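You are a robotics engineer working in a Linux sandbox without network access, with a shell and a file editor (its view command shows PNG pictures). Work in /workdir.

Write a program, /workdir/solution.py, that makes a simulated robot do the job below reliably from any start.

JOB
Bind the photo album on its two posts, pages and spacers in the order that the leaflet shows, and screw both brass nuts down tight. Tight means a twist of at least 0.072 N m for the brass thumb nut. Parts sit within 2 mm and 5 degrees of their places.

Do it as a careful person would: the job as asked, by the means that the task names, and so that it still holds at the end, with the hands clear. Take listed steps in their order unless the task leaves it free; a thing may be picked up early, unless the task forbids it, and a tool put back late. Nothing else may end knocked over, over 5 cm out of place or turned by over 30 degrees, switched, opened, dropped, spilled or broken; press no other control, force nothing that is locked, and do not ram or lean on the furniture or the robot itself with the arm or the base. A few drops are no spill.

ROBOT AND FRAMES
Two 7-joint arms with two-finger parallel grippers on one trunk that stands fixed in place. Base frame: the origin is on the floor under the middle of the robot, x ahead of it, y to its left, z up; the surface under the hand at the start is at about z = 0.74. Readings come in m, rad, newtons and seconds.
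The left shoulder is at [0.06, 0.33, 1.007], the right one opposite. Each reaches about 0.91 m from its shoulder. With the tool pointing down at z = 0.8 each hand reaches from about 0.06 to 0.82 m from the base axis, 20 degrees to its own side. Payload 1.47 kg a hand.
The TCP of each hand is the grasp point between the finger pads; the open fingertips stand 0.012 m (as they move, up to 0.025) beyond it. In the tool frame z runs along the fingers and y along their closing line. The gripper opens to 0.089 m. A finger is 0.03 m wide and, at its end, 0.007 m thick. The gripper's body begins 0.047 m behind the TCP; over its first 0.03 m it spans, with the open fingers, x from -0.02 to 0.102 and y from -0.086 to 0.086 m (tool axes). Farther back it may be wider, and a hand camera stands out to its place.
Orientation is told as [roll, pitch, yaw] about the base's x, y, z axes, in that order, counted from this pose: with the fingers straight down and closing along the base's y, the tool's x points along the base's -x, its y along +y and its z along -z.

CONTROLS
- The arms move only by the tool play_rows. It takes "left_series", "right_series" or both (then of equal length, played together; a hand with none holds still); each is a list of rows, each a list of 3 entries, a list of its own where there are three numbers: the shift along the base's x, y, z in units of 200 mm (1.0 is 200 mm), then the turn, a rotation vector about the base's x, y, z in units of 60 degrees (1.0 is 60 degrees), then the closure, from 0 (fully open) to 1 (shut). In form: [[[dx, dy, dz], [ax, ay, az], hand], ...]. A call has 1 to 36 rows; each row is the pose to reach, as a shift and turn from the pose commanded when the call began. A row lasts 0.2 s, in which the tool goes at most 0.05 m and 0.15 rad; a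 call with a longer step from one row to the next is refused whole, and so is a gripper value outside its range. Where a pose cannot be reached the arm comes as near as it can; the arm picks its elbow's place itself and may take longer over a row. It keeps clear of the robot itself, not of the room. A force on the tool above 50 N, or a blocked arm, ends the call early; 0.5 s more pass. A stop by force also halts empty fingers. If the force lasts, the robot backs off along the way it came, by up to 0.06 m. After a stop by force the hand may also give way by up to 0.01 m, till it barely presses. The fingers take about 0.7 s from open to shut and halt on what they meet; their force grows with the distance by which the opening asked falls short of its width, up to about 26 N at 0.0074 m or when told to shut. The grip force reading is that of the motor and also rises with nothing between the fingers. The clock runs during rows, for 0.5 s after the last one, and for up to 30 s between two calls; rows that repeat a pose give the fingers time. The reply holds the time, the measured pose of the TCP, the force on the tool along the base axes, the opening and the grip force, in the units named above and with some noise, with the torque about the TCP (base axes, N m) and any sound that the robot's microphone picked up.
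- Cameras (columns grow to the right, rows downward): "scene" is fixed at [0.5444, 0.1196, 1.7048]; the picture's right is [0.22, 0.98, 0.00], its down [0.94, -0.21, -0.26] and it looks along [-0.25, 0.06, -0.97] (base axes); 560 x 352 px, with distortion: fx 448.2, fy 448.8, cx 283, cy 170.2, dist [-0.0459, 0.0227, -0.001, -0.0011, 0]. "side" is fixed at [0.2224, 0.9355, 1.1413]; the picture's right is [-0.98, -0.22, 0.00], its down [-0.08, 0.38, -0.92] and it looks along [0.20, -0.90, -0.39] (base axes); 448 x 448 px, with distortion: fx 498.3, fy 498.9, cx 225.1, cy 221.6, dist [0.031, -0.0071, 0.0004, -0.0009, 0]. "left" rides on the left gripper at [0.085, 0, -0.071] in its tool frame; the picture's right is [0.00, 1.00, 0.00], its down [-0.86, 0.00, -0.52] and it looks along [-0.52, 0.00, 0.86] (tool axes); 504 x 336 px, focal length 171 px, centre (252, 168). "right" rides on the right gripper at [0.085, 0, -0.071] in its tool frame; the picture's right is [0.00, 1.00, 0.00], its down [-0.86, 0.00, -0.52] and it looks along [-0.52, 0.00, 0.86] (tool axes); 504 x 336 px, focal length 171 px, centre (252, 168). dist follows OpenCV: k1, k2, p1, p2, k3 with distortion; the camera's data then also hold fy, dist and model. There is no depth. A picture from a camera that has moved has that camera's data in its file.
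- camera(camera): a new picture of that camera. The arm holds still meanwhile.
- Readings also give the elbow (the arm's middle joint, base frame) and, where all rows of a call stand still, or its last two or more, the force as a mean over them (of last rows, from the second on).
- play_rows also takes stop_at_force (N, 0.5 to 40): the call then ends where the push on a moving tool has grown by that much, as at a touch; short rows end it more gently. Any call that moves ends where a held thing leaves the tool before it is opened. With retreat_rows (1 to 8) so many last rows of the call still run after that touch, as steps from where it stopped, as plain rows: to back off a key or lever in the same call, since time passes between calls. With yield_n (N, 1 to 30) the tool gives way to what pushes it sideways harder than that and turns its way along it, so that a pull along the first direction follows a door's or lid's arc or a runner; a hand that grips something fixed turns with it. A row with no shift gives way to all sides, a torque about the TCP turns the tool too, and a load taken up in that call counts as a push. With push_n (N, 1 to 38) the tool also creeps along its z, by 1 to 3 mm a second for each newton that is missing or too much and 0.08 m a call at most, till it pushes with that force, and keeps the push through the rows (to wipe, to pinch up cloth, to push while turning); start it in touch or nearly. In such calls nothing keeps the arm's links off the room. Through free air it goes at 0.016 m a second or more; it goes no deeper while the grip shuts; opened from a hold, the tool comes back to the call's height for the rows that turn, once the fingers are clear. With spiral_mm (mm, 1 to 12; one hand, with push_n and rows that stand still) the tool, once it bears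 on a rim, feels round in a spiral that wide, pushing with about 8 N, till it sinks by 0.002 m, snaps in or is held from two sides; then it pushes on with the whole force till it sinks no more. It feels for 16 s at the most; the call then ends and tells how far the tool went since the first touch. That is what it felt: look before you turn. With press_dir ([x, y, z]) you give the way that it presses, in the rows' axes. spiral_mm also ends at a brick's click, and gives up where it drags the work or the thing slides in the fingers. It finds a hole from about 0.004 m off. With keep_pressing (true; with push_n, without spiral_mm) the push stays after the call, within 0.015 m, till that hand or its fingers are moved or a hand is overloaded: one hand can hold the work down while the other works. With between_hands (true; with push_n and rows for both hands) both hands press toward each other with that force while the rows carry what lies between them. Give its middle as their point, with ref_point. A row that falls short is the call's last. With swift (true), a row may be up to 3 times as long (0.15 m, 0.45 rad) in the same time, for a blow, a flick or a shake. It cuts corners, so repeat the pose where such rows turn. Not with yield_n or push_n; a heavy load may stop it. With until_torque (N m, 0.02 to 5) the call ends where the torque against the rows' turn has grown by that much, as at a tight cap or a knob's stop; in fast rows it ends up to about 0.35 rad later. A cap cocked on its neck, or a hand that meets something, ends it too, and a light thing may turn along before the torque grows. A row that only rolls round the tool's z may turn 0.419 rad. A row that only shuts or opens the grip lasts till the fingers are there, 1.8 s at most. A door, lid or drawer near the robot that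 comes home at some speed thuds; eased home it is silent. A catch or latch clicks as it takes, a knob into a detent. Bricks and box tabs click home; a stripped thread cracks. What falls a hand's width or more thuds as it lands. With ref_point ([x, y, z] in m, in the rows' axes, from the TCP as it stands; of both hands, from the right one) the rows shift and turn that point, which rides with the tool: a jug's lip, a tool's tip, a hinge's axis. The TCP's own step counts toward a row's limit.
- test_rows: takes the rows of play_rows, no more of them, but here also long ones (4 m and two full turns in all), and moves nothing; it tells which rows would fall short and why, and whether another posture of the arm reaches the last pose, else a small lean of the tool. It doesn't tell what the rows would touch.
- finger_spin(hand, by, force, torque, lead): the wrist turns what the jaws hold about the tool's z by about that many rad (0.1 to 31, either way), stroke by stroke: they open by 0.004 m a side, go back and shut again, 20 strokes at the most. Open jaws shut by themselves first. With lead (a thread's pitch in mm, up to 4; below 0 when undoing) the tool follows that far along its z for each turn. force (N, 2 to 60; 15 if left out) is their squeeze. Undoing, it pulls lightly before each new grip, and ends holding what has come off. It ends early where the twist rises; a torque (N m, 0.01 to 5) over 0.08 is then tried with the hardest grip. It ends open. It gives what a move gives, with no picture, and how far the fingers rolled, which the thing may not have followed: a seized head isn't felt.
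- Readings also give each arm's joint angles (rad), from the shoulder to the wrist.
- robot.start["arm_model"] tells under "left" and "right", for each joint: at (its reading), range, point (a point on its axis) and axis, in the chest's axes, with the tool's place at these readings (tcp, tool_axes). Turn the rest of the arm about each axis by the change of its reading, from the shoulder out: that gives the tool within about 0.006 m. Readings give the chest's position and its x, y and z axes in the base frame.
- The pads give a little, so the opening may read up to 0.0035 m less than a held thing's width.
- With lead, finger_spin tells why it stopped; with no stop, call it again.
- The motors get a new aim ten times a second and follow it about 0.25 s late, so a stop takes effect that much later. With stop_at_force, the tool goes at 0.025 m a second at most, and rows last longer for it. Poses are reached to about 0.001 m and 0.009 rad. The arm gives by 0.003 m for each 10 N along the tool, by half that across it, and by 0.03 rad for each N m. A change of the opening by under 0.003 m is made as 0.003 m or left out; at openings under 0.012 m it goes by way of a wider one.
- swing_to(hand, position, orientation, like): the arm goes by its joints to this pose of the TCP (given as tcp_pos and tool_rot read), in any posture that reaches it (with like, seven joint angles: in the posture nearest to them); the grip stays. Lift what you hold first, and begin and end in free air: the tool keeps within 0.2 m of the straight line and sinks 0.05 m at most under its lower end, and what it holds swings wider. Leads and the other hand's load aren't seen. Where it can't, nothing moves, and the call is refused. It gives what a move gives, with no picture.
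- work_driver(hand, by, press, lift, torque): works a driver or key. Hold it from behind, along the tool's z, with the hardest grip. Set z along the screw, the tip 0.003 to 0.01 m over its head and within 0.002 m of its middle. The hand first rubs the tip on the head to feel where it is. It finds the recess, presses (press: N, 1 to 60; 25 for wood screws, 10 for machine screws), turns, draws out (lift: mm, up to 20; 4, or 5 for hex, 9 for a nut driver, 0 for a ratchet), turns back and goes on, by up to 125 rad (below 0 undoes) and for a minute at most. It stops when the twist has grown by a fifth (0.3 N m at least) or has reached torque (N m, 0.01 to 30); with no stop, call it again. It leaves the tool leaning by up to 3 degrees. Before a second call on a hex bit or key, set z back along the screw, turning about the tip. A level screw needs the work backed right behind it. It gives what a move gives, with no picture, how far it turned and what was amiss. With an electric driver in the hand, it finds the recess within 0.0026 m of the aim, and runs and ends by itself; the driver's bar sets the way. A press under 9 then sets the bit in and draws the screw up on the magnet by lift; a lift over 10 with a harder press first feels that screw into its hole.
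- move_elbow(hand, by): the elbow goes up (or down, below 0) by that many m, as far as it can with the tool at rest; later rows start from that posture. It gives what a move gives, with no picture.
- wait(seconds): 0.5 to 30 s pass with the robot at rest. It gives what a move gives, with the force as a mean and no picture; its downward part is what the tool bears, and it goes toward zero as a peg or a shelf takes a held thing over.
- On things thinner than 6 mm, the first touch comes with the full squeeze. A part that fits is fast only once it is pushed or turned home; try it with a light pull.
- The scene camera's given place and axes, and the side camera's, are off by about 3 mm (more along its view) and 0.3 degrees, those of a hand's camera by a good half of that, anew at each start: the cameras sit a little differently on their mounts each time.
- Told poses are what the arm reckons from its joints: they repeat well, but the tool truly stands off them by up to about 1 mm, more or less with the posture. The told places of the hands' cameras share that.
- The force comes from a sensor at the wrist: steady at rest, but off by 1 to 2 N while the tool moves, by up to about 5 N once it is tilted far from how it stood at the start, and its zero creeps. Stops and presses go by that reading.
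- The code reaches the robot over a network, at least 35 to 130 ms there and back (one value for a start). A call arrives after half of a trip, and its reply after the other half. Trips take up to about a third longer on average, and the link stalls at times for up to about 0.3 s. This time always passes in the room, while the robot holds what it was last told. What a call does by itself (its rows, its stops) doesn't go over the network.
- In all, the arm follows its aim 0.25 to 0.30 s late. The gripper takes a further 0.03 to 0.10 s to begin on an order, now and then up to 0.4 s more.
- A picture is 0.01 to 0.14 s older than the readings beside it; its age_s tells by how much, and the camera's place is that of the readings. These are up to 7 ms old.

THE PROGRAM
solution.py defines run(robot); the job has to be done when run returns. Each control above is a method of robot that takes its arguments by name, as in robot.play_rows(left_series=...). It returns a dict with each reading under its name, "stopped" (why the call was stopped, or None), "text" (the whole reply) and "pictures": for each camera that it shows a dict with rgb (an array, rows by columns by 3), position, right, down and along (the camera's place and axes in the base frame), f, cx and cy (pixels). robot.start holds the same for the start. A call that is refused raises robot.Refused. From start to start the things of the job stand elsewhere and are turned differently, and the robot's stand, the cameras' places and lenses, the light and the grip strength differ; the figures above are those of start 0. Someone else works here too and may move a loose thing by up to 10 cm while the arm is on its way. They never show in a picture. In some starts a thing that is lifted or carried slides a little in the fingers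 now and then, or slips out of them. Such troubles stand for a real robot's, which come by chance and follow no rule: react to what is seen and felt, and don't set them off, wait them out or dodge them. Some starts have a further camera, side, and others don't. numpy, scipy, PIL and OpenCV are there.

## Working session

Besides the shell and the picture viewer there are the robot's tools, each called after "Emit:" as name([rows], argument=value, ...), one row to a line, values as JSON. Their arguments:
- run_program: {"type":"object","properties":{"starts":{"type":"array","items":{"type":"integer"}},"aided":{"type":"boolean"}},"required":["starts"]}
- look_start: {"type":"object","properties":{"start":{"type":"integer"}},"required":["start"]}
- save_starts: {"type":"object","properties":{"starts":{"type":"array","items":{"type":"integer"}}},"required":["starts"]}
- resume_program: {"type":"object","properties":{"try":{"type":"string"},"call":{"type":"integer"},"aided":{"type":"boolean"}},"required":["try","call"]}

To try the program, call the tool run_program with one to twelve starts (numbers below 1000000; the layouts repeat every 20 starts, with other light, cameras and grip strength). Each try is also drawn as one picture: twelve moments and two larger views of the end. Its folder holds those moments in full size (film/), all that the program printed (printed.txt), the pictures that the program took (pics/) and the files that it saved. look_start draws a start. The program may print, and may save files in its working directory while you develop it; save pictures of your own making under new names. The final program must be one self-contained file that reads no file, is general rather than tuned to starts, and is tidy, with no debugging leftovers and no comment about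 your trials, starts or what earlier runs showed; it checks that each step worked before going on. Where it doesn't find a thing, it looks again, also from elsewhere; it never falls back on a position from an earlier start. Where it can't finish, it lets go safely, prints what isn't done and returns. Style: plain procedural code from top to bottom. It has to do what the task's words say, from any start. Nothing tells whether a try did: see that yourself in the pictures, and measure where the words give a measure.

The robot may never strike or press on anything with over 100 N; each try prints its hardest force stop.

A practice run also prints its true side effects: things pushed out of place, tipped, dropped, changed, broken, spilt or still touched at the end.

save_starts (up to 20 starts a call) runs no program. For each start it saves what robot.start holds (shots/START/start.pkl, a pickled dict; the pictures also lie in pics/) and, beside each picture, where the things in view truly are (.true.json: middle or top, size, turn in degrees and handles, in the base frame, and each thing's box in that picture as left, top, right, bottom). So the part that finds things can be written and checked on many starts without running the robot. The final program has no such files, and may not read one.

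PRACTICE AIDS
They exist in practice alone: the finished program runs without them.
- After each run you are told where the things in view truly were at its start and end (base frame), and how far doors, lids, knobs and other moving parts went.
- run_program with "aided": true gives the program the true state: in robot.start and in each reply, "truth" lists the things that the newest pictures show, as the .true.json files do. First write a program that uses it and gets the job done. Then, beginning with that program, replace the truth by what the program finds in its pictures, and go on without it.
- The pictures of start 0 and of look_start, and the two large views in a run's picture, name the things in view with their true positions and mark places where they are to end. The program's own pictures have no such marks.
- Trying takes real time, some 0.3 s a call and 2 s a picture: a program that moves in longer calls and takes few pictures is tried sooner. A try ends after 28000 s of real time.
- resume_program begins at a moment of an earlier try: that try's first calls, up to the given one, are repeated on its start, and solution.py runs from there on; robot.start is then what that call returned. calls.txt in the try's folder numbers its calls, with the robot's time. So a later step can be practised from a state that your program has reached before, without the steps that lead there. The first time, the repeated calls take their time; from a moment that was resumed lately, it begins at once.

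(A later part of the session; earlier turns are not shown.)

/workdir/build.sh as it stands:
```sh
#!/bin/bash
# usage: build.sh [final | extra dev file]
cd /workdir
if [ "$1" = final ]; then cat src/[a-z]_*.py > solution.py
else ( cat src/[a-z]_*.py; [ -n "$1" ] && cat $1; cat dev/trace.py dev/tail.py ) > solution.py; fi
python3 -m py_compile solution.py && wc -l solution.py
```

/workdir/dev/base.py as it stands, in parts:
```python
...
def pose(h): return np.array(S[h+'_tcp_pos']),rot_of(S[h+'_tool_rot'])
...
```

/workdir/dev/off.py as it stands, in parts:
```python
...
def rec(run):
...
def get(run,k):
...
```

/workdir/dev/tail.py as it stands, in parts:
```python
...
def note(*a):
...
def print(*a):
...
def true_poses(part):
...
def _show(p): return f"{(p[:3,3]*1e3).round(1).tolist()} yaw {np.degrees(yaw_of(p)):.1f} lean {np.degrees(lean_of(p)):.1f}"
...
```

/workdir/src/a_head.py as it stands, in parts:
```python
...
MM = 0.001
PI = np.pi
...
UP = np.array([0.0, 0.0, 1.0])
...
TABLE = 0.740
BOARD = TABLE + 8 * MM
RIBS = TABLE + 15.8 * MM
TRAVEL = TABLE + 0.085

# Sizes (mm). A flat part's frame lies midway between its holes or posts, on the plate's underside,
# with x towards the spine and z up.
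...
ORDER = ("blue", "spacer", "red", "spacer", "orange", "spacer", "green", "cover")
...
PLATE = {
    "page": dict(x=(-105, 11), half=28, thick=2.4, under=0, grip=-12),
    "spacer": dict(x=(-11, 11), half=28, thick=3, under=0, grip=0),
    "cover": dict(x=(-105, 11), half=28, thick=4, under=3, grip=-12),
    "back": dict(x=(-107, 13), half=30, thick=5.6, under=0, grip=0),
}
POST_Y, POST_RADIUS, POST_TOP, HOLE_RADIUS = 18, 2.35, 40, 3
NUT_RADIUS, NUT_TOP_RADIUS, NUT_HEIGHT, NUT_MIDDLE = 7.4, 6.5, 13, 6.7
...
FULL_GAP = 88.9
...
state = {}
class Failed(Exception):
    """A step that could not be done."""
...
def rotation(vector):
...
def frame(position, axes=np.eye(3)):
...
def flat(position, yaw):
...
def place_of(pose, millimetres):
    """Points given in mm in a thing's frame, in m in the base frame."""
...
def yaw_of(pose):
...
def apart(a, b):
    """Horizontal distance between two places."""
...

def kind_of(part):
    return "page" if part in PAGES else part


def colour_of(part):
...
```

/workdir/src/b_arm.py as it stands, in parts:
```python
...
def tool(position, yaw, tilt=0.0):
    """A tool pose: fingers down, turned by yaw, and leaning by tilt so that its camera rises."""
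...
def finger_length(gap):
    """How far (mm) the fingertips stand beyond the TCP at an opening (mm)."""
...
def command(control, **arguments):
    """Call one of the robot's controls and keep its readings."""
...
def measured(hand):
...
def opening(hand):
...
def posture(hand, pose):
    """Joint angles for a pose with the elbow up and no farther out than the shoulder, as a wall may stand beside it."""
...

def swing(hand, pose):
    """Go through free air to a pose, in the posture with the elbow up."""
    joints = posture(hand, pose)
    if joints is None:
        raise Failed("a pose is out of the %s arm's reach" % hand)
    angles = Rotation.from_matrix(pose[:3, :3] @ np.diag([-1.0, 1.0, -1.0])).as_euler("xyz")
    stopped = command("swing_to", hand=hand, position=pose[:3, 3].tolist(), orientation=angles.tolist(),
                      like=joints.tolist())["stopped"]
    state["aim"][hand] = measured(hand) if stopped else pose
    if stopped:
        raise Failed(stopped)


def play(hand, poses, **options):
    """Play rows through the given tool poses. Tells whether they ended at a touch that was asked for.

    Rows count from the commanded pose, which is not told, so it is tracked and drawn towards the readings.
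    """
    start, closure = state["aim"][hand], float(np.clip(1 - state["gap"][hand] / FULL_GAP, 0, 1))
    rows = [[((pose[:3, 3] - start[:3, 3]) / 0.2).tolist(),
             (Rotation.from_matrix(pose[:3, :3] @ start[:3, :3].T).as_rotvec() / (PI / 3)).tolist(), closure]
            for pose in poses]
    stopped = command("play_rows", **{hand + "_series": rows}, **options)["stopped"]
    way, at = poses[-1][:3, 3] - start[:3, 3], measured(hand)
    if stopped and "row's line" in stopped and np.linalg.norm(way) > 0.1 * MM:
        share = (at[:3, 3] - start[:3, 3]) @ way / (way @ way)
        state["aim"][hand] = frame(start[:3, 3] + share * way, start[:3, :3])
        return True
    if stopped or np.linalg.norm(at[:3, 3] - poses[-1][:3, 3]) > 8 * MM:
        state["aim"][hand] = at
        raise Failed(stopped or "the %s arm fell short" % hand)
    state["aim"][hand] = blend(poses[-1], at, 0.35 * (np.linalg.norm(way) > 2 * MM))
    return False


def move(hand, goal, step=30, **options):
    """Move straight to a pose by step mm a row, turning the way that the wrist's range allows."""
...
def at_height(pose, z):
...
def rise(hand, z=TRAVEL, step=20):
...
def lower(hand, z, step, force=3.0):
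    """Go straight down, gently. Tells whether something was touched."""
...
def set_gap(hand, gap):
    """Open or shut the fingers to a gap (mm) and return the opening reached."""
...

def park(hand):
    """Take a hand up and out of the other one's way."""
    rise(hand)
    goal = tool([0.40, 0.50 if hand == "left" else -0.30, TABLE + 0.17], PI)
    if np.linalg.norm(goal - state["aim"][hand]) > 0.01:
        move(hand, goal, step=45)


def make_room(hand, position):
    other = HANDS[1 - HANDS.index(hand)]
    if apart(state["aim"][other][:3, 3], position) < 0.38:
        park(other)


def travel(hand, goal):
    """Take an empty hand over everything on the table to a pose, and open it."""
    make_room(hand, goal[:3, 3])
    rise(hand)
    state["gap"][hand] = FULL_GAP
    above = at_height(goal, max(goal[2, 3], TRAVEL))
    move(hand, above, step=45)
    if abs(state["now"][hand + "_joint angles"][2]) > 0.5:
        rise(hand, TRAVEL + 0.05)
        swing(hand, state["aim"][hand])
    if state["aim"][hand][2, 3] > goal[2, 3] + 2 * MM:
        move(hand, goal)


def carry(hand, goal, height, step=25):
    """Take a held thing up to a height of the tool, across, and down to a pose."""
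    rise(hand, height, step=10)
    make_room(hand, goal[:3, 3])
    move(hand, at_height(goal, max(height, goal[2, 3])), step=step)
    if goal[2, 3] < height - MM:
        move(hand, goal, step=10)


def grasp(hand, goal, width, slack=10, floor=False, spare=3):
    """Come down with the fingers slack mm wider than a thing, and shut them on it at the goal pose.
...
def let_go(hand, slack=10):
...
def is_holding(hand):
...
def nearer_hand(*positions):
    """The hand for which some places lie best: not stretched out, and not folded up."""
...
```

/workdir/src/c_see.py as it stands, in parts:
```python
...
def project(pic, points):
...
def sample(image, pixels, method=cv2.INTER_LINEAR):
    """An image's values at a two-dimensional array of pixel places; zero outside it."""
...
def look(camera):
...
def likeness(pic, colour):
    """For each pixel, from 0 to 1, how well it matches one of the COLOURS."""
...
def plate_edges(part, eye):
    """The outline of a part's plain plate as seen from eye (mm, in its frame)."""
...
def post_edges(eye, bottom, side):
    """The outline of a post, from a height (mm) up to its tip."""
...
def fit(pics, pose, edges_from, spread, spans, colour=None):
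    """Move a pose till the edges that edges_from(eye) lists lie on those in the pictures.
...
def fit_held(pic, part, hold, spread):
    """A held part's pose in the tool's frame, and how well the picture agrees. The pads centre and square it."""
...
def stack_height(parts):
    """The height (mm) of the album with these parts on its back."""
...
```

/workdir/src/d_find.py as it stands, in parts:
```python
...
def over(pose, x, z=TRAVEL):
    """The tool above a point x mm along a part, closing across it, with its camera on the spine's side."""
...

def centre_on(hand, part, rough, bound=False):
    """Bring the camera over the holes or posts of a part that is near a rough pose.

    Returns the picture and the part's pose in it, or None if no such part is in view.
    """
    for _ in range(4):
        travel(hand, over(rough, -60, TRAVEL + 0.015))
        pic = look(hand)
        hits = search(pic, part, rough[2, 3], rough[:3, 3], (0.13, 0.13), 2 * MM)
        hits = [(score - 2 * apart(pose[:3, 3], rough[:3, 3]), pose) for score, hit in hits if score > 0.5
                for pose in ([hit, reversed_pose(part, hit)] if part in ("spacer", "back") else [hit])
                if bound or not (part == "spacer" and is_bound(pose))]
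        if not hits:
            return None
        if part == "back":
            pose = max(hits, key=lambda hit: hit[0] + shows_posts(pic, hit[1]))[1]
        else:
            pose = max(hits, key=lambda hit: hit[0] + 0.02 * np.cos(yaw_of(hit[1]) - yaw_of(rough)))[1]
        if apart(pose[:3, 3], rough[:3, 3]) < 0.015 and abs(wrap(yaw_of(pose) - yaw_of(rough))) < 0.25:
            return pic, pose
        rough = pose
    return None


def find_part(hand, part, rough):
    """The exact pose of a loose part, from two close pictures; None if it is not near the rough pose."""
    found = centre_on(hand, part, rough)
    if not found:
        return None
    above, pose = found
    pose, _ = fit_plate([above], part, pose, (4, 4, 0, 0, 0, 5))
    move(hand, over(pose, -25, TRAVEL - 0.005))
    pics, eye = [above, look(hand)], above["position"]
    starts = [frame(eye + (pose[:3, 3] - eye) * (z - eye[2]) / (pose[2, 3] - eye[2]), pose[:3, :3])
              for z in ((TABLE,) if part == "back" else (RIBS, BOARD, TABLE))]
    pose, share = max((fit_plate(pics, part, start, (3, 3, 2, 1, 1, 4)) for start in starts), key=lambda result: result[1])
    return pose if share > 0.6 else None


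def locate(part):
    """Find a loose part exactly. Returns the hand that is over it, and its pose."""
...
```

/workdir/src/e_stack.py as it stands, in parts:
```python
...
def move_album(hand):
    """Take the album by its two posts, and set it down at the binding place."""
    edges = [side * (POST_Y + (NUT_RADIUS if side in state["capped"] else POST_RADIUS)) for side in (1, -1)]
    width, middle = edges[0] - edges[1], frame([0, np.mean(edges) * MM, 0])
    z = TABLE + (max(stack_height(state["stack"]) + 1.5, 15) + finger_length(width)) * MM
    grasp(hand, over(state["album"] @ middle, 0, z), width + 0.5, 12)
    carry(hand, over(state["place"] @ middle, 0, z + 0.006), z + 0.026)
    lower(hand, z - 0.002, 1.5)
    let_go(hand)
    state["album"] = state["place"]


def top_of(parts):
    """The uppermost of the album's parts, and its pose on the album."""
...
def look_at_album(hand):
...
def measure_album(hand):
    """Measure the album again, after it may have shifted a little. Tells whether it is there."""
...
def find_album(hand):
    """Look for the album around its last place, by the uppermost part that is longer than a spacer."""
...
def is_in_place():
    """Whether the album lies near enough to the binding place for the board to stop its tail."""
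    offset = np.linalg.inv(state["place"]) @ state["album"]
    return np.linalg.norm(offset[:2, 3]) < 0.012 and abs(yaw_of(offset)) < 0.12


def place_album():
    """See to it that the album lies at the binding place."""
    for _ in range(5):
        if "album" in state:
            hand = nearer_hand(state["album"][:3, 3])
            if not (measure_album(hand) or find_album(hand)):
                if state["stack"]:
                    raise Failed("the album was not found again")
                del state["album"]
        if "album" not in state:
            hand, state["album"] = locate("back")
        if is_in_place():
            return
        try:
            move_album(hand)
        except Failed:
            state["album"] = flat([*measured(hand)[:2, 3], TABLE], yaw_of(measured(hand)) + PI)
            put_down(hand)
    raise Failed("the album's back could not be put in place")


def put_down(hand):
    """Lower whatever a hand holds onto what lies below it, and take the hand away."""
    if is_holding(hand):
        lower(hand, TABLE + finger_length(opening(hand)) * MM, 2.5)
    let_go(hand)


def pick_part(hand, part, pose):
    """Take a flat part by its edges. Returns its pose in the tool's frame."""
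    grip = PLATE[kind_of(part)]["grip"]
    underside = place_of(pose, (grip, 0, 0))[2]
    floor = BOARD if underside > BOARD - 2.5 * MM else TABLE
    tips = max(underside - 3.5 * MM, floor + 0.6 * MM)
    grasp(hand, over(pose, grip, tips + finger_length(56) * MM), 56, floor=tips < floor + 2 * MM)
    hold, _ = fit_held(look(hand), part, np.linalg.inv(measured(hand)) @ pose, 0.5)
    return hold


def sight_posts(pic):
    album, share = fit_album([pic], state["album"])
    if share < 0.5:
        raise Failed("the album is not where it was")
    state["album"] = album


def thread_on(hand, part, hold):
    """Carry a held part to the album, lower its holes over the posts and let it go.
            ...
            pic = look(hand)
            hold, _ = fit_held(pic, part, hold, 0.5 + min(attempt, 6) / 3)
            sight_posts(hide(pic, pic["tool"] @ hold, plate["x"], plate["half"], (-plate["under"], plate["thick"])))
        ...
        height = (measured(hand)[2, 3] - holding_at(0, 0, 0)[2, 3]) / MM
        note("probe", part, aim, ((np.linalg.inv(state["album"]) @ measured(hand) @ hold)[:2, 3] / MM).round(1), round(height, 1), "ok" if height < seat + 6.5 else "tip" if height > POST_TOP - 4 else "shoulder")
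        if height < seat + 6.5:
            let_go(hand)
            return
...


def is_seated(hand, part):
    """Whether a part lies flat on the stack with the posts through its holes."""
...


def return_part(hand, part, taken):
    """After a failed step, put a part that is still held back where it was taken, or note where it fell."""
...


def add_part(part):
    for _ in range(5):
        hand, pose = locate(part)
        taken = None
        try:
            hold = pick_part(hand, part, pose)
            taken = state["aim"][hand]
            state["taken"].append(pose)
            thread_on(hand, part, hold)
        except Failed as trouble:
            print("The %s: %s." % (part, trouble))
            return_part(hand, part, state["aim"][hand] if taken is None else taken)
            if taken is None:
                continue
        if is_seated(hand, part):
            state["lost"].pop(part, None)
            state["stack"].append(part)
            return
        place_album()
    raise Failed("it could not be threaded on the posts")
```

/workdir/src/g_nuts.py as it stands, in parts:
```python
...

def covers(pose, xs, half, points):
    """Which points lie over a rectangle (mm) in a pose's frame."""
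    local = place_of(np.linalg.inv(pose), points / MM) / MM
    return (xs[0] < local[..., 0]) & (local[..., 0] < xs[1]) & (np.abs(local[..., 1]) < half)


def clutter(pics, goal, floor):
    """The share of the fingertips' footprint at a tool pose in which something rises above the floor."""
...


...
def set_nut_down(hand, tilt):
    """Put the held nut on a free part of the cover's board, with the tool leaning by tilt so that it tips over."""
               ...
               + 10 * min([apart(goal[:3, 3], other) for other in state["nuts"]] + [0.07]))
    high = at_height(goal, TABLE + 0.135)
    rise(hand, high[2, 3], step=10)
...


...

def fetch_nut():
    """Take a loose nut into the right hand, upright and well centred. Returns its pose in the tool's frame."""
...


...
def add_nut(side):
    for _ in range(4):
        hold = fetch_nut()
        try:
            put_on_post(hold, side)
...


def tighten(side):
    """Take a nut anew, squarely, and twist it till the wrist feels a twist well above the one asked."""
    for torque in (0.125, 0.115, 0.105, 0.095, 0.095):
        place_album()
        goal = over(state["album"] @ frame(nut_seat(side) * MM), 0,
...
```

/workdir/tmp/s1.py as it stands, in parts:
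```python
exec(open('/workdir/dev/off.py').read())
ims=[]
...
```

```bash
cd /workdir && grep -h "# probe cover" runs/0*/log.txt | awk '{print $(NF-1), $NF}' | sort -n | tr '\n' ';'; echo; grep -h "# probe green" runs/0*/log.txt | awk '{print $(NF-1), $NF}' | sort -n | tr '\n' ';'; echo;  grep -h "# probe spacer" runs/0*/log.txt | awk '{print $(NF-1), $NF}' | sort -n | tr '\n' ';' ; echo; grep -n -B12 -A22 "# probe cover.*30.3" runs/023_start9/log.txt | cut -c1-250
```

```text
27.5 ok;28.0 ok;30.3 ok;31.2 shoulder;
24.1 ok;25.0 ok;25.2 ok;
10.9 ok;11.7 ok;12.4 ok;16.3 ok;16.5 ok;16.6 ok;21.6 ok;22.0 ok;22.7 ok;30.7 shoulder;31.0 shoulder;31.2 shoulder;31.4 shoulder;31.4 shoulder;31.5 shoulder;38.5 tip;
355-245 t372.3 play_rows set_gap<grasp<pick_part<add_part  R p[521.5, -191.5, 773.0] r[0.0, -0.002, 3.133] F[0.0, 0.2, 0.3] T[0.0, -0.01, -0.01] w58.8 g0.0 j3=-0.52 j7=0.05 E[0.2, -0.0, 0.1]
356-246 t373.8 play_rows set_gap<grasp<pick_part<add_part  R p[521.4, -191.6, 773.4] r[-0.002, 0.005, 3.133] F[0.3, 0.3, 1.2] T[0.0, 0.11, -0.01] w56.0 g20.0 j3=-0.52 j7=0.05 E[0.1, -0.1, 0.5]
357-# grasp ['right'] -> None
358-247 t373.8 camera look<pick_part<add_part {'camera': 'right'} PIC64
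359-# fit_held ['cover'] -> ([11.3, 0.0, 17.9] yaw 180.0 lean 1.1, 0.9889) | true [532.0, -190.8, 757.0] yaw -1.0 lean 0.0 tilt 1
360-248 t375.8 play_rows move<rise<carry<thread_on<add_part  R p[520.6, -191.2, 810.0] r[-0.002, 0.0, 3.133] F[0.4, 0.5, 0.0] T[-0.04, 0.05, 0.0] w56.0 g20.1 j3=-0.56 j7=0.11 E[-0.7, 0.3, 0.1]
361-249 t379.5 play_rows move<carry<thread_on<add_part  R p[356.5, 108.0, 810.5] r[-0.016, 0.002, 2.813] F[0.1, 0.1, 0.0] T[0.02, 0.0, -0.01] w56.0 g19.7 j3=-0.45 j7=1.11 E[-0.4, 0.3, 0.6]
362-250 t379.5 camera look<thread_on<add_part {'camera': 'right'} PIC65
363-# fit_held ['cover'] -> ([11.5, 0.0, 18.1] yaw 179.9 lean 1.0, 1) | true [366.4, 105.7, 794.0] yaw -19.0 lean 0.0 tilt 0
364-# fit_album [] -> ([406.9, 90.6, 740.0] yaw -19.5 lean 0.0, 0.6667) | true [405.4, 91.7, 760.0] yaw -19.0 lean 0.0 tilt 0
365-251 t381.4 play_rows move<thread_on<add_part  R p[396.1, 93.4, 804.6] r[-0.016, 0.002, 2.807] F[0.2, 0.2, 0.1] T[-0.02, 0.02, 0.0] w56.0 g19.1 j3=-0.45 j7=1.03 E[0.2, -0.8, -0.4]
366-252 t384.6 play_rows move<lower<thread_on<add_part {'stop_at_force': 3.0} R p[396.6, 93.9, 791.3] r[-0.014, 0.002, 2.807] F[0.2, 0.7, 0.5] T[-0.06, 0.02, 0.0] w56.0 g19.7 j3=-0.43 j7=1.02 STOP:stopped in row 13 (right hand): the force on the tool
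367:# probe cover [0. 0.] [ 0.7 -0. ] 30.3 ok
368-253 t386.1 play_rows set_gap<let_go<thread_on<add_part  R p[396.7, 93.9, 791.3] r[-0.016, 0.002, 2.807] F[0.1, 0.4, 0.1] T[-0.03, 0.01, -0.01] w65.6 g0.1 j3=-0.43 j7=1.02 E[0.7, 0.0, 0.0]
369-254 t387.6 play_rows move<rise<let_go<thread_on<add_part  R p[396.4, 93.9, 824.9] r[-0.016, 0.002, 2.807] F[0.3, 0.1, 0.0] T[0.01, 0.04, -0.01] w65.6 g0.0 j3=-0.46 j7=1.05 E[0.4, 0.0, -0.1]
370-# thread_on ['right', 'cover'] -> None
371-255 t388.8 play_rows move<travel<look_at_album<is_seated<add_part  R p[398.0, 94.1, 829.9] r[0.002, 0.0, 2.798] F[0.4, 0.5, 0.3] T[-0.04, 0.05, -0.01] w88.4 g0.0 j3=-0.46 j7=1.06 E[0.5, 0.2, -0.1]
372-256 t388.8 camera look<look_at_album<is_seated<add_part {'camera': 'right'} PIC66
373-257 t390.2 play_rows move<travel<look_at_album<is_seated<add_part  R p[354.7, 108.7, 830.1] r[0.002, 0.002, 2.798] F[0.2, 0.3, 0.1] T[-0.01, 0.04, 0.0] w88.4 g0.0 j3=-0.45 j7=1.16 E[-0.3, -0.2, 0.1]
374-258 t390.2 camera look<look_at_album<is_seated<add_part {'camera': 'right'} PIC67
375-# seated cover [-0.5, -0.4, 6.6] yaw 0.2 lean 5.3 0.9055555555555556 [[0.764, 0.78]] 0.7671507931573824
376-# is_seated ['right', 'cover'] -> False
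377-259 t393.4 play_rows move<park<make_room<travel<look_at_album<measure_album  R p[399.8, -300.1, 909.7] r[-0.004, 0.001, 3.14] F[0.0, 0.3, 0.1] T[-0.02, 0.01, -0.01] w88.4 g0.1 j3=-0.83 j7=0.46 E[-0.2, -0.1, -0.3]
378-260 t396.3 play_rows move<travel<look_at_album<measure_album<place_album<add_part  L p[397.1, 93.0, 830.0] r[-0.007, 0.002, 2.798] F[0.3, 0.3, -0.3] T[-0.05, 0.05, -0.01] w88.8 g0.1 j3=-0.37 j7=0.26 E[-0.4, -0.9, 0.0]
379-261 t396.3 camera look<look_at_album<measure_album<place_album<add_part {'camera': 'left'} PIC68
380-262 t397.6 play_rows move<travel<look_at_album<measure_album<place_album<add_part  L p[354.5, 109.0, 830.3] r[-0.005, 0.003, 2.797] F[0.6, 0.0, -0.5] T[-0.01, 0.09, -0.01] w88.8 g0.1 j3=-0.34 j7=0.35 E[-0.5, 0.1, 0.3]
381-263 t397.6 camera look<look_at_album<measure_album<place_album<add_part {'camera': 'left'} PIC69
382-# fit_album [] -> ([404.3, 87.8, 740.1] yaw -19.1 lean 0.0, 0.4924) | true [405.4, 91.7, 760.0] yaw -19.0 lean 0.0 tilt 0
383-# measure_album ['left'] -> False
384-264 t398.9 play_rows move<travel<centre_on<find_album<place_album<add_part  L p[350.6, 110.7, 840.1] r[-0.002, -0.003, 2.808] F[0.4, 0.1, -0.4] T[-0.03, 0.07, -0.02] w88.8 g0.0 j3=-0.34 j7=0.37 E[0.3, 0.1, 0.1]
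385-265 t398.9 camera look<centre_on<find_album<place_album<add_part {'camera': 'left'} PIC70
386-# centre_on ['left', 'green'] -> None
387-# find_album ['left'] -> False
388-# PRINT Could not thread on the cover: the album was not found again.
389-# PRINT Not done: thread on the cover; screw on the first nut; screw on the second nut; tighten the first nut; tighten the second nut.
```

```bash
cd /workdir && python3 - <<'EOF'
def sub(p,old,new,count=1):
    s=open(p).read(); assert s.count(old)>=1,(p,old); open(p,'w').write(s.replace(old,new,count))
def between(p,a,b,new):
    s=open(p).read(); i=s.index(a); j=s.index(b,i) if b else len(s); open(p,'w').write(s[:i]+new+s[j:])

sub('src/a_head.py','TRAVEL = TABLE + 0.085\n','TRAVEL = TABLE + 0.085\nSWING = TABLE + 0.135\n')
sub('src/a_head.py','POST_Y, POST_RADIUS, POST_TOP, HOLE_RADIUS = 18, 2.35, 40, 3','POST_Y, POST_RADIUS, POST_SHOULDER, POST_TOP, HOLE_RADIUS = 18, 2.35, 32, 40, 3')

p='src/b_arm.py'
between(p,'def swing(hand, pose):','def play(','')
between(p,'def park(hand):','def make_room(','''def swing(hand, pose):
    """Rise, and go through free air to a high pose by the joints, which also sets the elbow right."""
    joints = posture(hand, pose)
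    if joints is None:
        raise Failed("a pose is out of the %s arm's reach" % hand)
    rise(hand, SWING)
    angles = Rotation.from_matrix(pose[:3, :3] @ np.diag([-1.0, 1.0, -1.0])).as_euler("xyz")
    try:
        stopped = command("swing_to", hand=hand, position=pose[:3, 3].tolist(), orientation=angles.tolist(),
                          like=joints.tolist())["stopped"]
    except Failed:
        move(hand, pose)
        return
    state["aim"][hand] = measured(hand) if stopped else pose
    if stopped:
        raise Failed(stopped)


def park(hand):
    """Take a hand up and out of the other one's way."""
    goal = tool([0.40, 0.50 if hand == "left" else -0.30, TABLE + 0.17], PI)
    if np.linalg.norm(goal - state["aim"][hand]) > 0.01:
        swing(hand, goal)


''')
between(p,'def travel(hand, goal):','def carry(','''def travel(hand, goal):
    """Take an empty hand over everything on the table to a pose, and open it."""
    make_room(hand, goal[:3, 3])
    rise(hand)
    state["gap"][hand] = FULL_GAP
    if apart(state["aim"][hand][:3, 3], goal[:3, 3]) > 0.12:
        swing(hand, at_height(goal, SWING))
    move(hand, at_height(goal, max(goal[2, 3], TRAVEL)))
    if goal[2, 3] < TRAVEL - 2 * MM:
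        move(hand, goal)


''')
sub('src/d_find.py','''        rise(hand)
        state["gap"][hand] = FULL_GAP
        swing(''','''        swing(''')

p='src/g_nuts.py'
between(p,'    high = at_height(goal, TABLE + 0.135)','def fetch_nut(','''    upright = tool(goal[:3, 3] + 0.02 * UP, yaw_of(goal))
    carry(hand, upright, TRAVEL - 0.01)
    move(hand, at_height(goal, upright[2, 3]))
    if not lower(hand, goal[2, 3] - 0.008, 1.5, 2):
        raise Failed("the nut did not touch the board")
    move(hand, at_height(goal, measured(hand)[2, 3] + 1.5 * MM))
    set_gap(hand, opening(hand) + 4)
    set_gap(hand, 32)
    state["nuts"].insert(0, place_of(measured(hand), (-8 * bool(tilt), 0, 19)))
    withdraw(hand)


def withdraw(hand):
    """Take an empty hand up, and set it upright."""
    rise(hand, step=10)
    swing(hand, tool([*state["aim"][hand][:2, 3], SWING], PI))


def release_nut(hand):
    """After a failed step, put a nut that is still held on the board, or note where it fell."""
    if is_holding(hand):
        set_nut_down(hand, 0)
    else:
        state["nuts"].insert(0, np.array([*measured(hand)[:2, 3], BOARD]))
        let_go(hand)
        withdraw(hand)


''')
sub(p,'''            sight_posts(pic)
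''','''            sight_posts(pic)
            state["album"], _ = fit([pic], state["album"], lambda eye: post_edges(eye, cover + 1, side),
                                    (0.3, 1.5, 0, 0, 0, 0), (2.5, 1.5, 1.5))
''')
sub(p,'for torque in (0.125, 0.115, 0.105, 0.095, 0.095):\n        place_album()','for torque in (0.105, 0.1, 0.095, 0.09, 0.09):\n        refind_album()')
sub(p,'''        hold = fetch_nut()
        try:''','''        hold = fetch_nut()
        try:''')

p='src/e_stack.py'
sub(p,'carry(hand, over(state["place"] @ middle, 0, z + 0.006), z + 0.026)','''lift = 0.002 if state["stack"] else 0.026
    carry(hand, over(state["place"] @ middle, 0, z + min(lift, 0.006)), z + lift)''')
sub(p,'"""Take the album by its two posts, and set it down at the binding place."""','"""Take the album by its two posts to the binding place: the bare back is carried, a filled one is slid."""')
between(p,'def place_album():','def put_down(','''def refind_album():
    """Make sure where the album lies. Returns the hand that is over it."""
    if "album" in state:
        hand = nearer_hand(state["album"][:3, 3])
        if measure_album(hand) or find_album(hand):
            return hand
        if state["stack"]:
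            raise Failed("the album was not found again")
    hand, state["album"] = locate("back")
    return hand


def place_album():
    """See to it that the album lies at the binding place."""
    for _ in range(5):
        hand = refind_album()
        if is_in_place():
            return
        try:
            move_album(hand)
        except Failed as trouble:
            print("The album: %s." % trouble)
            state["album"] = flat([*measured(hand)[:2, 3], TABLE], yaw_of(measured(hand)) + PI)
            put_down(hand)
    raise Failed("the album could not be put in place")


''')
sub(p,'''"ok" if height < seat + 6.5 else "tip" if height > POST_TOP - 4 else "shoulder")
        if height < seat + 6.5:''','''"ok" if height < min(seat + 6.5, POST_SHOULDER - 3) else "tip" if height > POST_TOP - 4 else "shoulder")
        if height < min(seat + 6.5, POST_SHOULDER - 3):''')
EOF
grep -l "share\|seated" runs/02*/log.txt | xargs grep -H "# seated" | awk '{ for(i=1;i<=NF;i++) if($i=="lean") s=$(i+2); if (s<0.55) print }' | cut -c1-200
```

```text
runs/022_start0/log.txt:# seated spacer [-3.1, 3.8, 1.4] yaw -0.9 lean 0.2 0.25862068965517243 [np.float32(1.0), np.float32(0.7270057)]
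runs/023_start2/log.txt:# seated cover [-0.4, 0.1, -1.1] yaw -0.6 lean 2.3 0.5166666666666667 [[0.765, 0.772]] 0.7671209364391863
runs/023_start9/log.txt:# seated cover [-0.0, 0.0, 0.0] yaw 0.0 lean 0.0 0.0 [] 0.7671548069388489
```

```bash
cd /workdir && cat > tmp/t2.py <<'EOF'
import sys; sys.path.insert(0,'dev')
from off import *
def on_posts(pics, part):
    _, seat = top_of(state["stack"] + [part])
    tail = PLATE[kind_of(part)]["x"][0]
    fits = []
    for height in (stack_height(state["stack"]), POST_SHOULDER, POST_TOP):
        lift = height - stack_height(state["stack"])
        for roll in ((0,) if not lift else (0, 0.12, -0.12)):
            start = seat @ frame(lift * MM * UP, rotation([roll, lift / tail * (part != "spacer"), 0]))
            pose, share = fit(pics, start, lambda eye: plate_edges(part, eye), (1.5, 1.5, 3, 3, 2, 3), (5, 3, 2), colour_of(part))
            fits.append((share, height, roll, np.linalg.inv(seat) @ pose))
    return fits
for run in sorted(os.listdir('runs')):
    if not run.startswith(('022','023','021')) : continue
    if not os.path.exists(f'runs/{run}/pics.pkl'): continue
    P=rec(run)
    idx=[k for k,p in enumerate(P) if 'is_seated' in p['tag']]
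    for a,b in zip(idx[::2],idx[1::2]):
        pics=[get(run,a),get(run,b)]; state['capped']=[]
        part=ORDER[len(state['stack'])]
        f=on_posts(pics,part)
        h=max(f[1:],key=lambda x:x[0])
        print(run,a,part,'seat %.2f z%.1f | hung %.2f z%.1f xy%s from %d'%(f[0][0],f[0][3][2,3]*1e3,h[0],h[3][2,3]*1e3,(h[3][:2,3]*1e3).round(0),h[1]))
EOF
python3 tmp/t2.py
```

```text
022_start0 12 blue seat 1.00 z3.7 | hung 0.52 z13.4 xy[4. 1.] from 32
022_start0 18 spacer seat 0.27 z3.6 | hung 0.92 z22.9 xy[ 0. -1.] from 32
022_start0 25 red seat 0.90 z1.8 | hung 0.65 z6.3 xy[ 2. -1.] from 32
022_start0 31 spacer seat 0.66 z1.4 | hung 0.67 z5.1 xy[ 2. -1.] from 32
022_start0 37 orange seat 0.65 z0.7 | hung 0.62 z6.6 xy[ 2. -1.] from 32
022_start0 43 spacer seat 0.82 z1.3 | hung 0.80 z2.6 xy[ 1. -1.] from 32
022_start0 49 green seat 0.92 z2.3 | hung 0.92 z2.9 xy[ 1. -1.] from 32
022_start0 55 cover seat 0.59 z-1.2 | hung 0.58 z3.0 xy[-1.  0.] from 32
022_start4 11 blue seat 1.00 z3.0 | hung 0.49 z15.8 xy[3. 2.] from 32
022_start4 17 spacer seat 0.78 z-0.6 | hung 0.12 z22.1 xy[ 0. -2.] from 32
022_start4 23 red seat 0.98 z2.4 | hung 0.66 z8.5 xy[2. 0.] from 32
022_start4 29 spacer seat 0.80 z0.4 | hung 0.66 z3.6 xy[ 1. -0.] from 32
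022_start4 35 orange seat 0.87 z-0.5 | hung 0.67 z6.7 xy[ 3. -2.] from 32
022_start4 41 spacer seat 0.83 z1.3 | hung 0.46 z5.6 xy[ 1. -1.] from 32
022_start4 47 green seat 0.90 z2.4 | hung 0.88 z3.0 xy[ 1. -1.] from 32
022_start4 53 cover seat 0.57 z-0.8 | hung 0.58 z0.8 xy[-1. -0.] from 32
023_start2 12 blue seat 0.89 z2.6 | hung 0.58 z13.7 xy[3. 1.] from 32
023_start2 18 spacer seat 0.68 z0.4 | hung 0.34 z19.2 xy[ 2. -3.] from 32
023_start2 24 red seat 0.97 z1.5 | hung 0.65 z8.0 xy[ 2. -0.] from 32
023_start2 30 spacer seat 0.78 z0.5 | hung 0.72 z4.5 xy[ 0. -1.] from 32
023_start2 36 orange seat 0.77 z-0.6 | hung 0.62 z6.5 xy[ 2. -2.] from 32
023_start2 42 spacer seat 0.77 z0.9 | hung 0.57 z7.7 xy[2. 1.] from 32
023_start2 48 green seat 0.90 z1.5 | hung 0.90 z2.1 xy[-0. -1.] from 32
023_start2 54 cover seat 0.53 z-1.1 | hung 0.53 z0.9 xy[-0. -0.] from 32
023_start4 12 blue seat 0.97 z2.9 | hung 0.51 z12.7 xy[2. 1.] from 32
023_start4 18 spacer seat 0.94 z-0.0 | hung 0.23 z20.1 xy[2. 3.] from 32
023_start4 24 red seat 0.86 z1.4 | hung 0.48 z9.4 xy[ 2. -1.] from 32
023_start4 30 spacer seat 0.72 z-0.1 | hung 0.58 z4.3 xy[ 1. -1.] from 32
023_start4 36 orange seat 0.77 z0.1 | hung 0.63 z5.7 xy[ 2. -1.] from 32
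023_start4 42 spacer seat 0.66 z2.3 | hung 0.61 z7.1 xy[2. 0.] from 32
023_start4 48 green seat 0.88 z2.3 | hung 0.90 z3.1 xy[ 1. -0.] from 32
023_start4 54 cover seat 0.66 z0.2 | hung 0.64 z0.9 xy[-2. -0.] from 32
023_start9 17 blue seat 0.91 z3.1 | hung 0.59 z12.8 xy[4. 1.] from 32
023_start9 23 spacer seat 0.71 z-3.1 | hung 0.28 z20.3 xy[ 2. -3.] from 32
023_start9 29 red seat 0.89 z0.5 | hung 0.60 z6.7 xy[ 2. -0.] from 32
023_start9 35 spacer seat 0.73 z-1.6 | hung 0.58 z2.5 xy[ 1. -0.] from 32
023_start9 41 orange seat 0.83 z-0.9 | hung 0.62 z6.1 xy[ 2. -1.] from 32
023_start9 47 spacer seat 0.85 z0.5 | hung 0.69 z3.6 xy[ 1. -0.] from 32
023_start9 53 green seat 0.91 z2.3 | hung 0.91 z2.7 xy[ 1. -1.] from 32
023_start9 58 cover seat 0.00 z0.0 | hung 0.00 z7.8 xy[-0.  0.] from 32
023_start9 66 cover seat 0.91 z6.5 | hung 0.93 z7.7 xy[-0. -0.] from 40
```

```bash
cd /workdir && cat >> tmp/t2.py <<'EOF'
EOF
sed -e 's/part=ORDER\[len(state\[.stack.\])\]/state["stack"]=state["stack"]+[ORDER[len(state["stack"])]]\n        if len(state["stack"])==8: continue\n        part=ORDER[len(state["stack"])]/' tmp/t2.py > tmp/t3.py; python3 tmp/t3.py | awk '{printf "%s %s %s/%s %s/%s; ", $2,$3,$5,$6,$9,$10} END{print ""}'
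```

```text
12 spacer 0.00/z0.3 0.00/z24.0; 18 red 0.00/z0.0 0.00/z21.0; 25 spacer 0.04/z1.9 0.03/z17.9; 31 orange 0.27/z-3.7 0.04/z15.1; 37 spacer 0.28/z4.2 0.28/z5.4; 43 green 0.00/z0.0 0.00/z10.2; 49 cover 0.00/z0.0 0.00/z7.8; 11 spacer 0.00/z-0.0 0.00/z24.0; 17 red 0.00/z0.0 0.00/z21.0; 23 spacer 0.03/z1.7 0.04/z18.1; 29 orange 0.29/z-3.7 0.07/z14.8; 35 spacer 0.38/z3.5 0.32/z8.8; 41 green 0.00/z0.0 0.00/z10.2; 47 cover 0.00/z0.0 0.00/z7.8; 12 spacer 0.00/z0.0 0.00/z24.0; 18 red 0.00/z0.0 0.00/z21.0; 24 spacer 0.00/z1.2 0.01/z18.1; 30 orange 0.22/z-2.6 0.04/z15.7; 36 spacer 0.36/z3.5 0.31/z7.7; 42 green 0.00/z0.0 0.00/z10.2; 48 cover 0.00/z0.0 0.00/z7.8; 12 spacer 0.00/z-0.0 0.00/z24.0; 18 red 0.00/z0.0 0.00/z21.0; 24 spacer 0.00/z1.2 0.03/z19.1; 30 orange 0.34/z-4.2 0.05/z14.8; 36 spacer 0.37/z3.8 0.28/z6.7; 42 green 0.00/z0.0 0.00/z10.2; 48 cover 0.00/z0.0 0.00/z7.8; 17 spacer 0.00/z-0.1 0.00/z24.0; 23 red 0.00/z0.0 0.00/z21.0; 29 spacer 0.03/z1.4 0.00/z18.6; 35 orange 0.20/z-3.1 0.04/z15.1; 41 spacer 0.30/z3.9 0.35/z10.0; 47 green 0.00/z0.0 0.00/z10.2; 53 cover 0.00/z0.0 0.00/z7.8; 
```

```bash
cd /workdir && cat > tmp/t4.py <<'EOF'
import sys; sys.path.insert(0,'dev')
from off import *
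def shows(pics, pose, colour):
    points = place_of(pose, [[(x, y, 3) for x in range(-7, 8, 2)] for y in range(-10, 11, 2)])
    return np.mean([sample(likeness(pic, colour), project(pic, points)).mean() for pic in pics])
for run in sorted(os.listdir('runs')):
    if not run.startswith(('022','023')) : continue
    if not os.path.exists(f'runs/{run}/pics.pkl'): continue
    P=rec(run)
    idx=[k for k,p in enumerate(P) if 'is_seated' in p['tag']]
    out=run+': '
    for a,b in zip(idx[::2],idx[1::2]):
        pics=[get(run,a),get(run,b)]; state['capped']=[]
        n=len(state['stack']); part=ORDER[n]
        _,seat=top_of(state['stack']+[part])
        prev=(['back']+state['stack'])[-1]; nxt=ORDER[min(n+1,7)]
        out+='%s %.2f (prev %.2f next %.2f) '%(part[:3],shows(pics,seat,colour_of(part)),shows(pics,seat,colour_of(prev)),shows(pics,seat,colour_of(nxt)))
    print(out)
EOF
python3 tmp/t4.py
```

```text
022_start0: blu 1.00 (prev 0.00 next 0.00) spa 0.76 (prev 0.16 next 0.00) red 1.00 (prev 0.00 next 0.00) spa 1.00 (prev 0.00 next 0.00) ora 1.00 (prev 0.00 next 0.00) spa 0.99 (prev 0.02 next 0.00) gre 1.00 (prev 0.00 next 0.00) cov 0.74 (prev 0.00 next 0.74) 
022_start4: blu 1.00 (prev 0.00 next 0.00) spa 1.00 (prev 0.00 next 0.00) red 1.00 (prev 0.00 next 0.00) spa 1.00 (prev 0.00 next 0.00) ora 1.00 (prev 0.00 next 0.00) spa 1.00 (prev 0.01 next 0.00) gre 1.00 (prev 0.00 next 0.00) cov 0.97 (prev 0.00 next 0.97) 
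023_start12: 
023_start2: blu 1.00 (prev 0.00 next 0.00) spa 1.00 (prev 0.00 next 0.00) red 1.00 (prev 0.00 next 0.00) spa 1.00 (prev 0.00 next 0.00) ora 1.00 (prev 0.00 next 0.00) spa 1.00 (prev 0.01 next 0.00) gre 1.00 (prev 0.00 next 0.00) cov 0.94 (prev 0.00 next 0.94) 
023_start4: blu 1.00 (prev 0.00 next 0.00) spa 1.00 (prev 0.00 next 0.00) red 1.00 (prev 0.00 next 0.00) spa 1.00 (prev 0.00 next 0.00) ora 1.00 (prev 0.00 next 0.00) spa 1.00 (prev 0.00 next 0.00) gre 1.00 (prev 0.00 next 0.00) cov 1.00 (prev 0.00 next 1.00) 
023_start9: blu 1.00 (prev 0.00 next 0.00) spa 1.00 (prev 0.00 next 0.00) red 1.00 (prev 0.00 next 0.00) spa 1.00 (prev 0.00 next 0.00) ora 1.00 (prev 0.00 next 0.00) spa 1.00 (prev 0.00 next 0.00) gre 1.00 (prev 0.00 next 0.00) cov 0.00 (prev 1.00 next 0.00) cov 0.99 (prev 0.00 next 0.99) 
```

```bash
cd /workdir && cat > dev/ed.py <<'EOF'
def sub(p,old,new,count=1):
    p='/workdir/src/'+p; s=open(p).read(); assert s.count(old)>=1,(p,old); open(p,'w').write(s.replace(old,new,count))
def between(p,a,b,new):
    p='/workdir/src/'+p; s=open(p).read(); i=s.index(a); j=s.index(b,i) if b else len(s); open(p,'w').write(s[:i]+new+s[j:])
EOF
python3 - <<'EOF'
import sys; sys.path.insert(0,'/workdir/dev')
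from ed import *
between('g_nuts.py','def covers(','def clutter(','')
sub('a_head.py','def kind_of(part):','''def covers(pose, xs, half, points):
    """Which points lie over a rectangle (mm) in a pose's frame."""
    local = place_of(np.linalg.inv(pose), points / MM) / MM
    return (xs[0] < local[..., 0]) & (local[..., 0] < xs[1]) & (np.abs(local[..., 1]) < half)


def kind_of(part):''')
sub('d_find.py','def centre_on(hand, part, rough, bound=False):','def centre_on(hand, part, rough):')
sub('d_find.py','if bound or not (part','if not (part')
sub('d_find.py','''    starts = [frame(eye + (pose[:3, 3] - eye) * (z - eye[2]) / (pose[2, 3] - eye[2]), pose[:3, :3])
              for z in ((TABLE,) if part == "back" else (RIBS, BOARD, TABLE))]''','''    floors = (TABLE,) if part == "back" else (RIBS, BOARD, TABLE, TABLE + stack_height(state["stack"]) * MM)
    starts = [frame(eye + (pose[:3, 3] - eye) * (z - eye[2]) / (pose[2, 3] - eye[2]), pose[:3, :3]) for z in floors]''')
p='e_stack.py'
sub(p,'''    return np.linalg.norm(offset[:2, 3]) < 0.012 and abs(yaw_of(offset)) < 0.12''','''    slack = 2.5 if state["stack"] else 1
    return np.linalg.norm(offset[:2, 3]) < 0.012 * slack and abs(yaw_of(offset)) < 0.12 * slack''')
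between(p,'def pick_part(','def sight_posts(','''def floor_under(position):
    """The height of what bears a loose thing that lies at a position."""
    for count in range(len(state["stack"]), -1, -1):
        parts = state["stack"][:count]
        top = TABLE + stack_height(parts) * MM
        tail, head = PLATE[kind_of(top_of(parts)[0])]["x"]
        if covers(state["album"], (tail - 15, head), 30, position) and position[2] > top - 4 * MM:
            return top
    return BOARD if position[2] > BOARD - 2.5 * MM else TABLE


def pick_part(hand, part, pose):
    """Take a flat part by its edges. Returns its pose in the tool's frame."""
    grip = PLATE[kind_of(part)]["grip"]
    underside = place_of(pose, (grip, 0, 0))
    floor = floor_under(underside)
    tips = max(underside[2] - 3.5 * MM, floor + 0.6 * MM)
    grasp(hand, over(pose, grip, tips + finger_length(56) * MM), 56, floor=tips < floor + 2 * MM)
    hold, _ = fit_held(look(hand), part, np.linalg.inv(measured(hand)) @ pose, 0.5)
    return hold


''')
between(p,'def is_seated(','def return_part(','''def colour_share(pics, pose, part):
    """How much of a part's colour the pictures show between the holes of a pose."""
    points = place_of(pose, [[(x, y, 3) for x in range(-7, 8, 2)] for y in range(-10, 11, 2)])
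    return np.mean([sample(likeness(pic, colour_of(part)), project(pic, points)).mean() for pic in pics])


def find_on_posts(hand, part):
    """A part's pose on the posts, down on the stack or caught above it; None if it is not there."""
    pics = look_at_album(hand)
    _, seat = top_of(state["stack"] + [part])
    tail = PLATE[kind_of(part)]["x"][0]
    lifts = np.array([POST_SHOULDER, POST_TOP]) - stack_height(state["stack"])
    starts = [seat] + [seat @ frame(lift * MM * UP, rotation([roll, lift / tail * (part != "spacer"), 0]))
                       for lift in lifts for roll in (0, 0.12, -0.12)]
    fits = [fit(pics, start, lambda eye: plate_edges(part, eye), (1.5, 1.5, 3, 3, 2, 3), (5, 3, 2), colour_of(part))
            for start in starts]
    pose, share = max(fits, key=lambda result: result[1] - 20 * max(result[0][2, 3] - seat[2, 3] - 3 * MM, 0))
    note('seated', part, _show(np.linalg.inv(seat) @ pose), share, colour_share(pics, pose, part), [t['foot_top_z'] for T, t in true_poses(part) if apart(T[:3, 3], seat[:3, 3]) < 0.01], seat[2, 3])
    shown = colour_share(pics, pose, part) > max(colour_share(pics, pose, top_of(state["stack"])[0]), 0.2)
    return pose if shown and share > 0.35 and apart(pose[:3, 3], seat[:3, 3]) < 8 * MM else None


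def is_seated(part, pose):
    """Whether a part at a pose lies down on the stack, with the posts through its holes."""
    offset = np.linalg.inv(top_of(state["stack"] + [part])[1]) @ pose
    return (np.linalg.norm(offset[:2, 3]) < 3.5 * MM and abs(yaw_of(offset)) < 0.08
            and offset[2, 3] < 0.55 * (POST_SHOULDER - stack_height(state["stack"])) * MM)


''')
between(p,'def add_part(',None,'''def add_part(part):
    """Thread a part on the posts. One that stays caught on them is taken again from there."""
    pose = None
    for _ in range(6):
        if pose is None:
            hand, pose = locate(part)
        taken = None
        try:
            hold = pick_part(hand, part, pose)
            taken = state["aim"][hand]
            state["taken"].append(pose)
            thread_on(hand, part, hold)
        except Failed as trouble:
            print("The %s: %s." % (part, trouble))
            return_part(hand, part, state["aim"][hand] if taken is None else taken)
        pose = find_on_posts(hand, part)
        if pose is None or not is_seated(part, pose):
            hand = refind_album()
            pose = find_on_posts(hand, part)
        if pose is not None and is_seated(part, pose):
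            state["lost"].pop(part, None)
            state["stack"].append(part)
            return
    raise Failed("it could not be threaded on the posts")


''')
EOF
grep -n "is_seated" -r src dev/trace.py
```

```text
src/e_stack.py:185:def is_seated(part, pose):
src/e_stack.py:217:        if pose is None or not is_seated(part, pose):
src/e_stack.py:220:        if pose is not None and is_seated(part, pose):
dev/trace.py:1:TRACE=['locate','is_seated','thread_on','centre_on','fit_album','calibrate','grasp','fit_held','find_part','fit_nut','find_board','examine_nut','pick_nut','loose_nuts','hole_depth','binding_place','put_on_post','measure_album','find_album','spin']
```

```bash
cd /workdir && python3 - <<'EOF'
import sys; sys.path.insert(0,'/workdir/dev')
from ed import *
sub('e_stack.py','''    pose, share = max(fits, key=lambda result: result[1] - 20 * max(result[0][2, 3] - seat[2, 3] - 3 * MM, 0))
''','''    pose, share = max(fits, key=lambda result: result[1] + 0.1 * (result is fits[0]))
''')
EOF
sed -i "s/'is_seated',/'is_seated','find_on_posts',/" dev/trace.py; ./build.sh
cat > dev/sum.sh <<'EOF'
#!/bin/bash
# brief of runs: sum.sh 025
for d in /workdir/runs/$1_start*; do
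 echo "== $(basename $d) $(tail -n1 $d/printed.txt)"
 grep -E "PRINT|leant|Traceback|Error|REFUSED|thud|crack" $d/log.txt | cut -c1-${2:-170} | uniq | head -${3:-12}
 echo "   probes: $(grep '# probe' $d/log.txt | awk '{ if ($3=="nut") printf "n%s ", $NF; else printf "%s", substr($NF,1,1)=="o" ? "o " : substr($NF,1,1) }')"
 echo "   spins: $(grep '# spin' $d/log.txt | sed -E 's/.*\(([0-9.e-]+), (.).*/\1\2/' | tr '\n' ' ')"
done
EOF
chmod +x dev/sum.sh
```

```text
1513 solution.py
```

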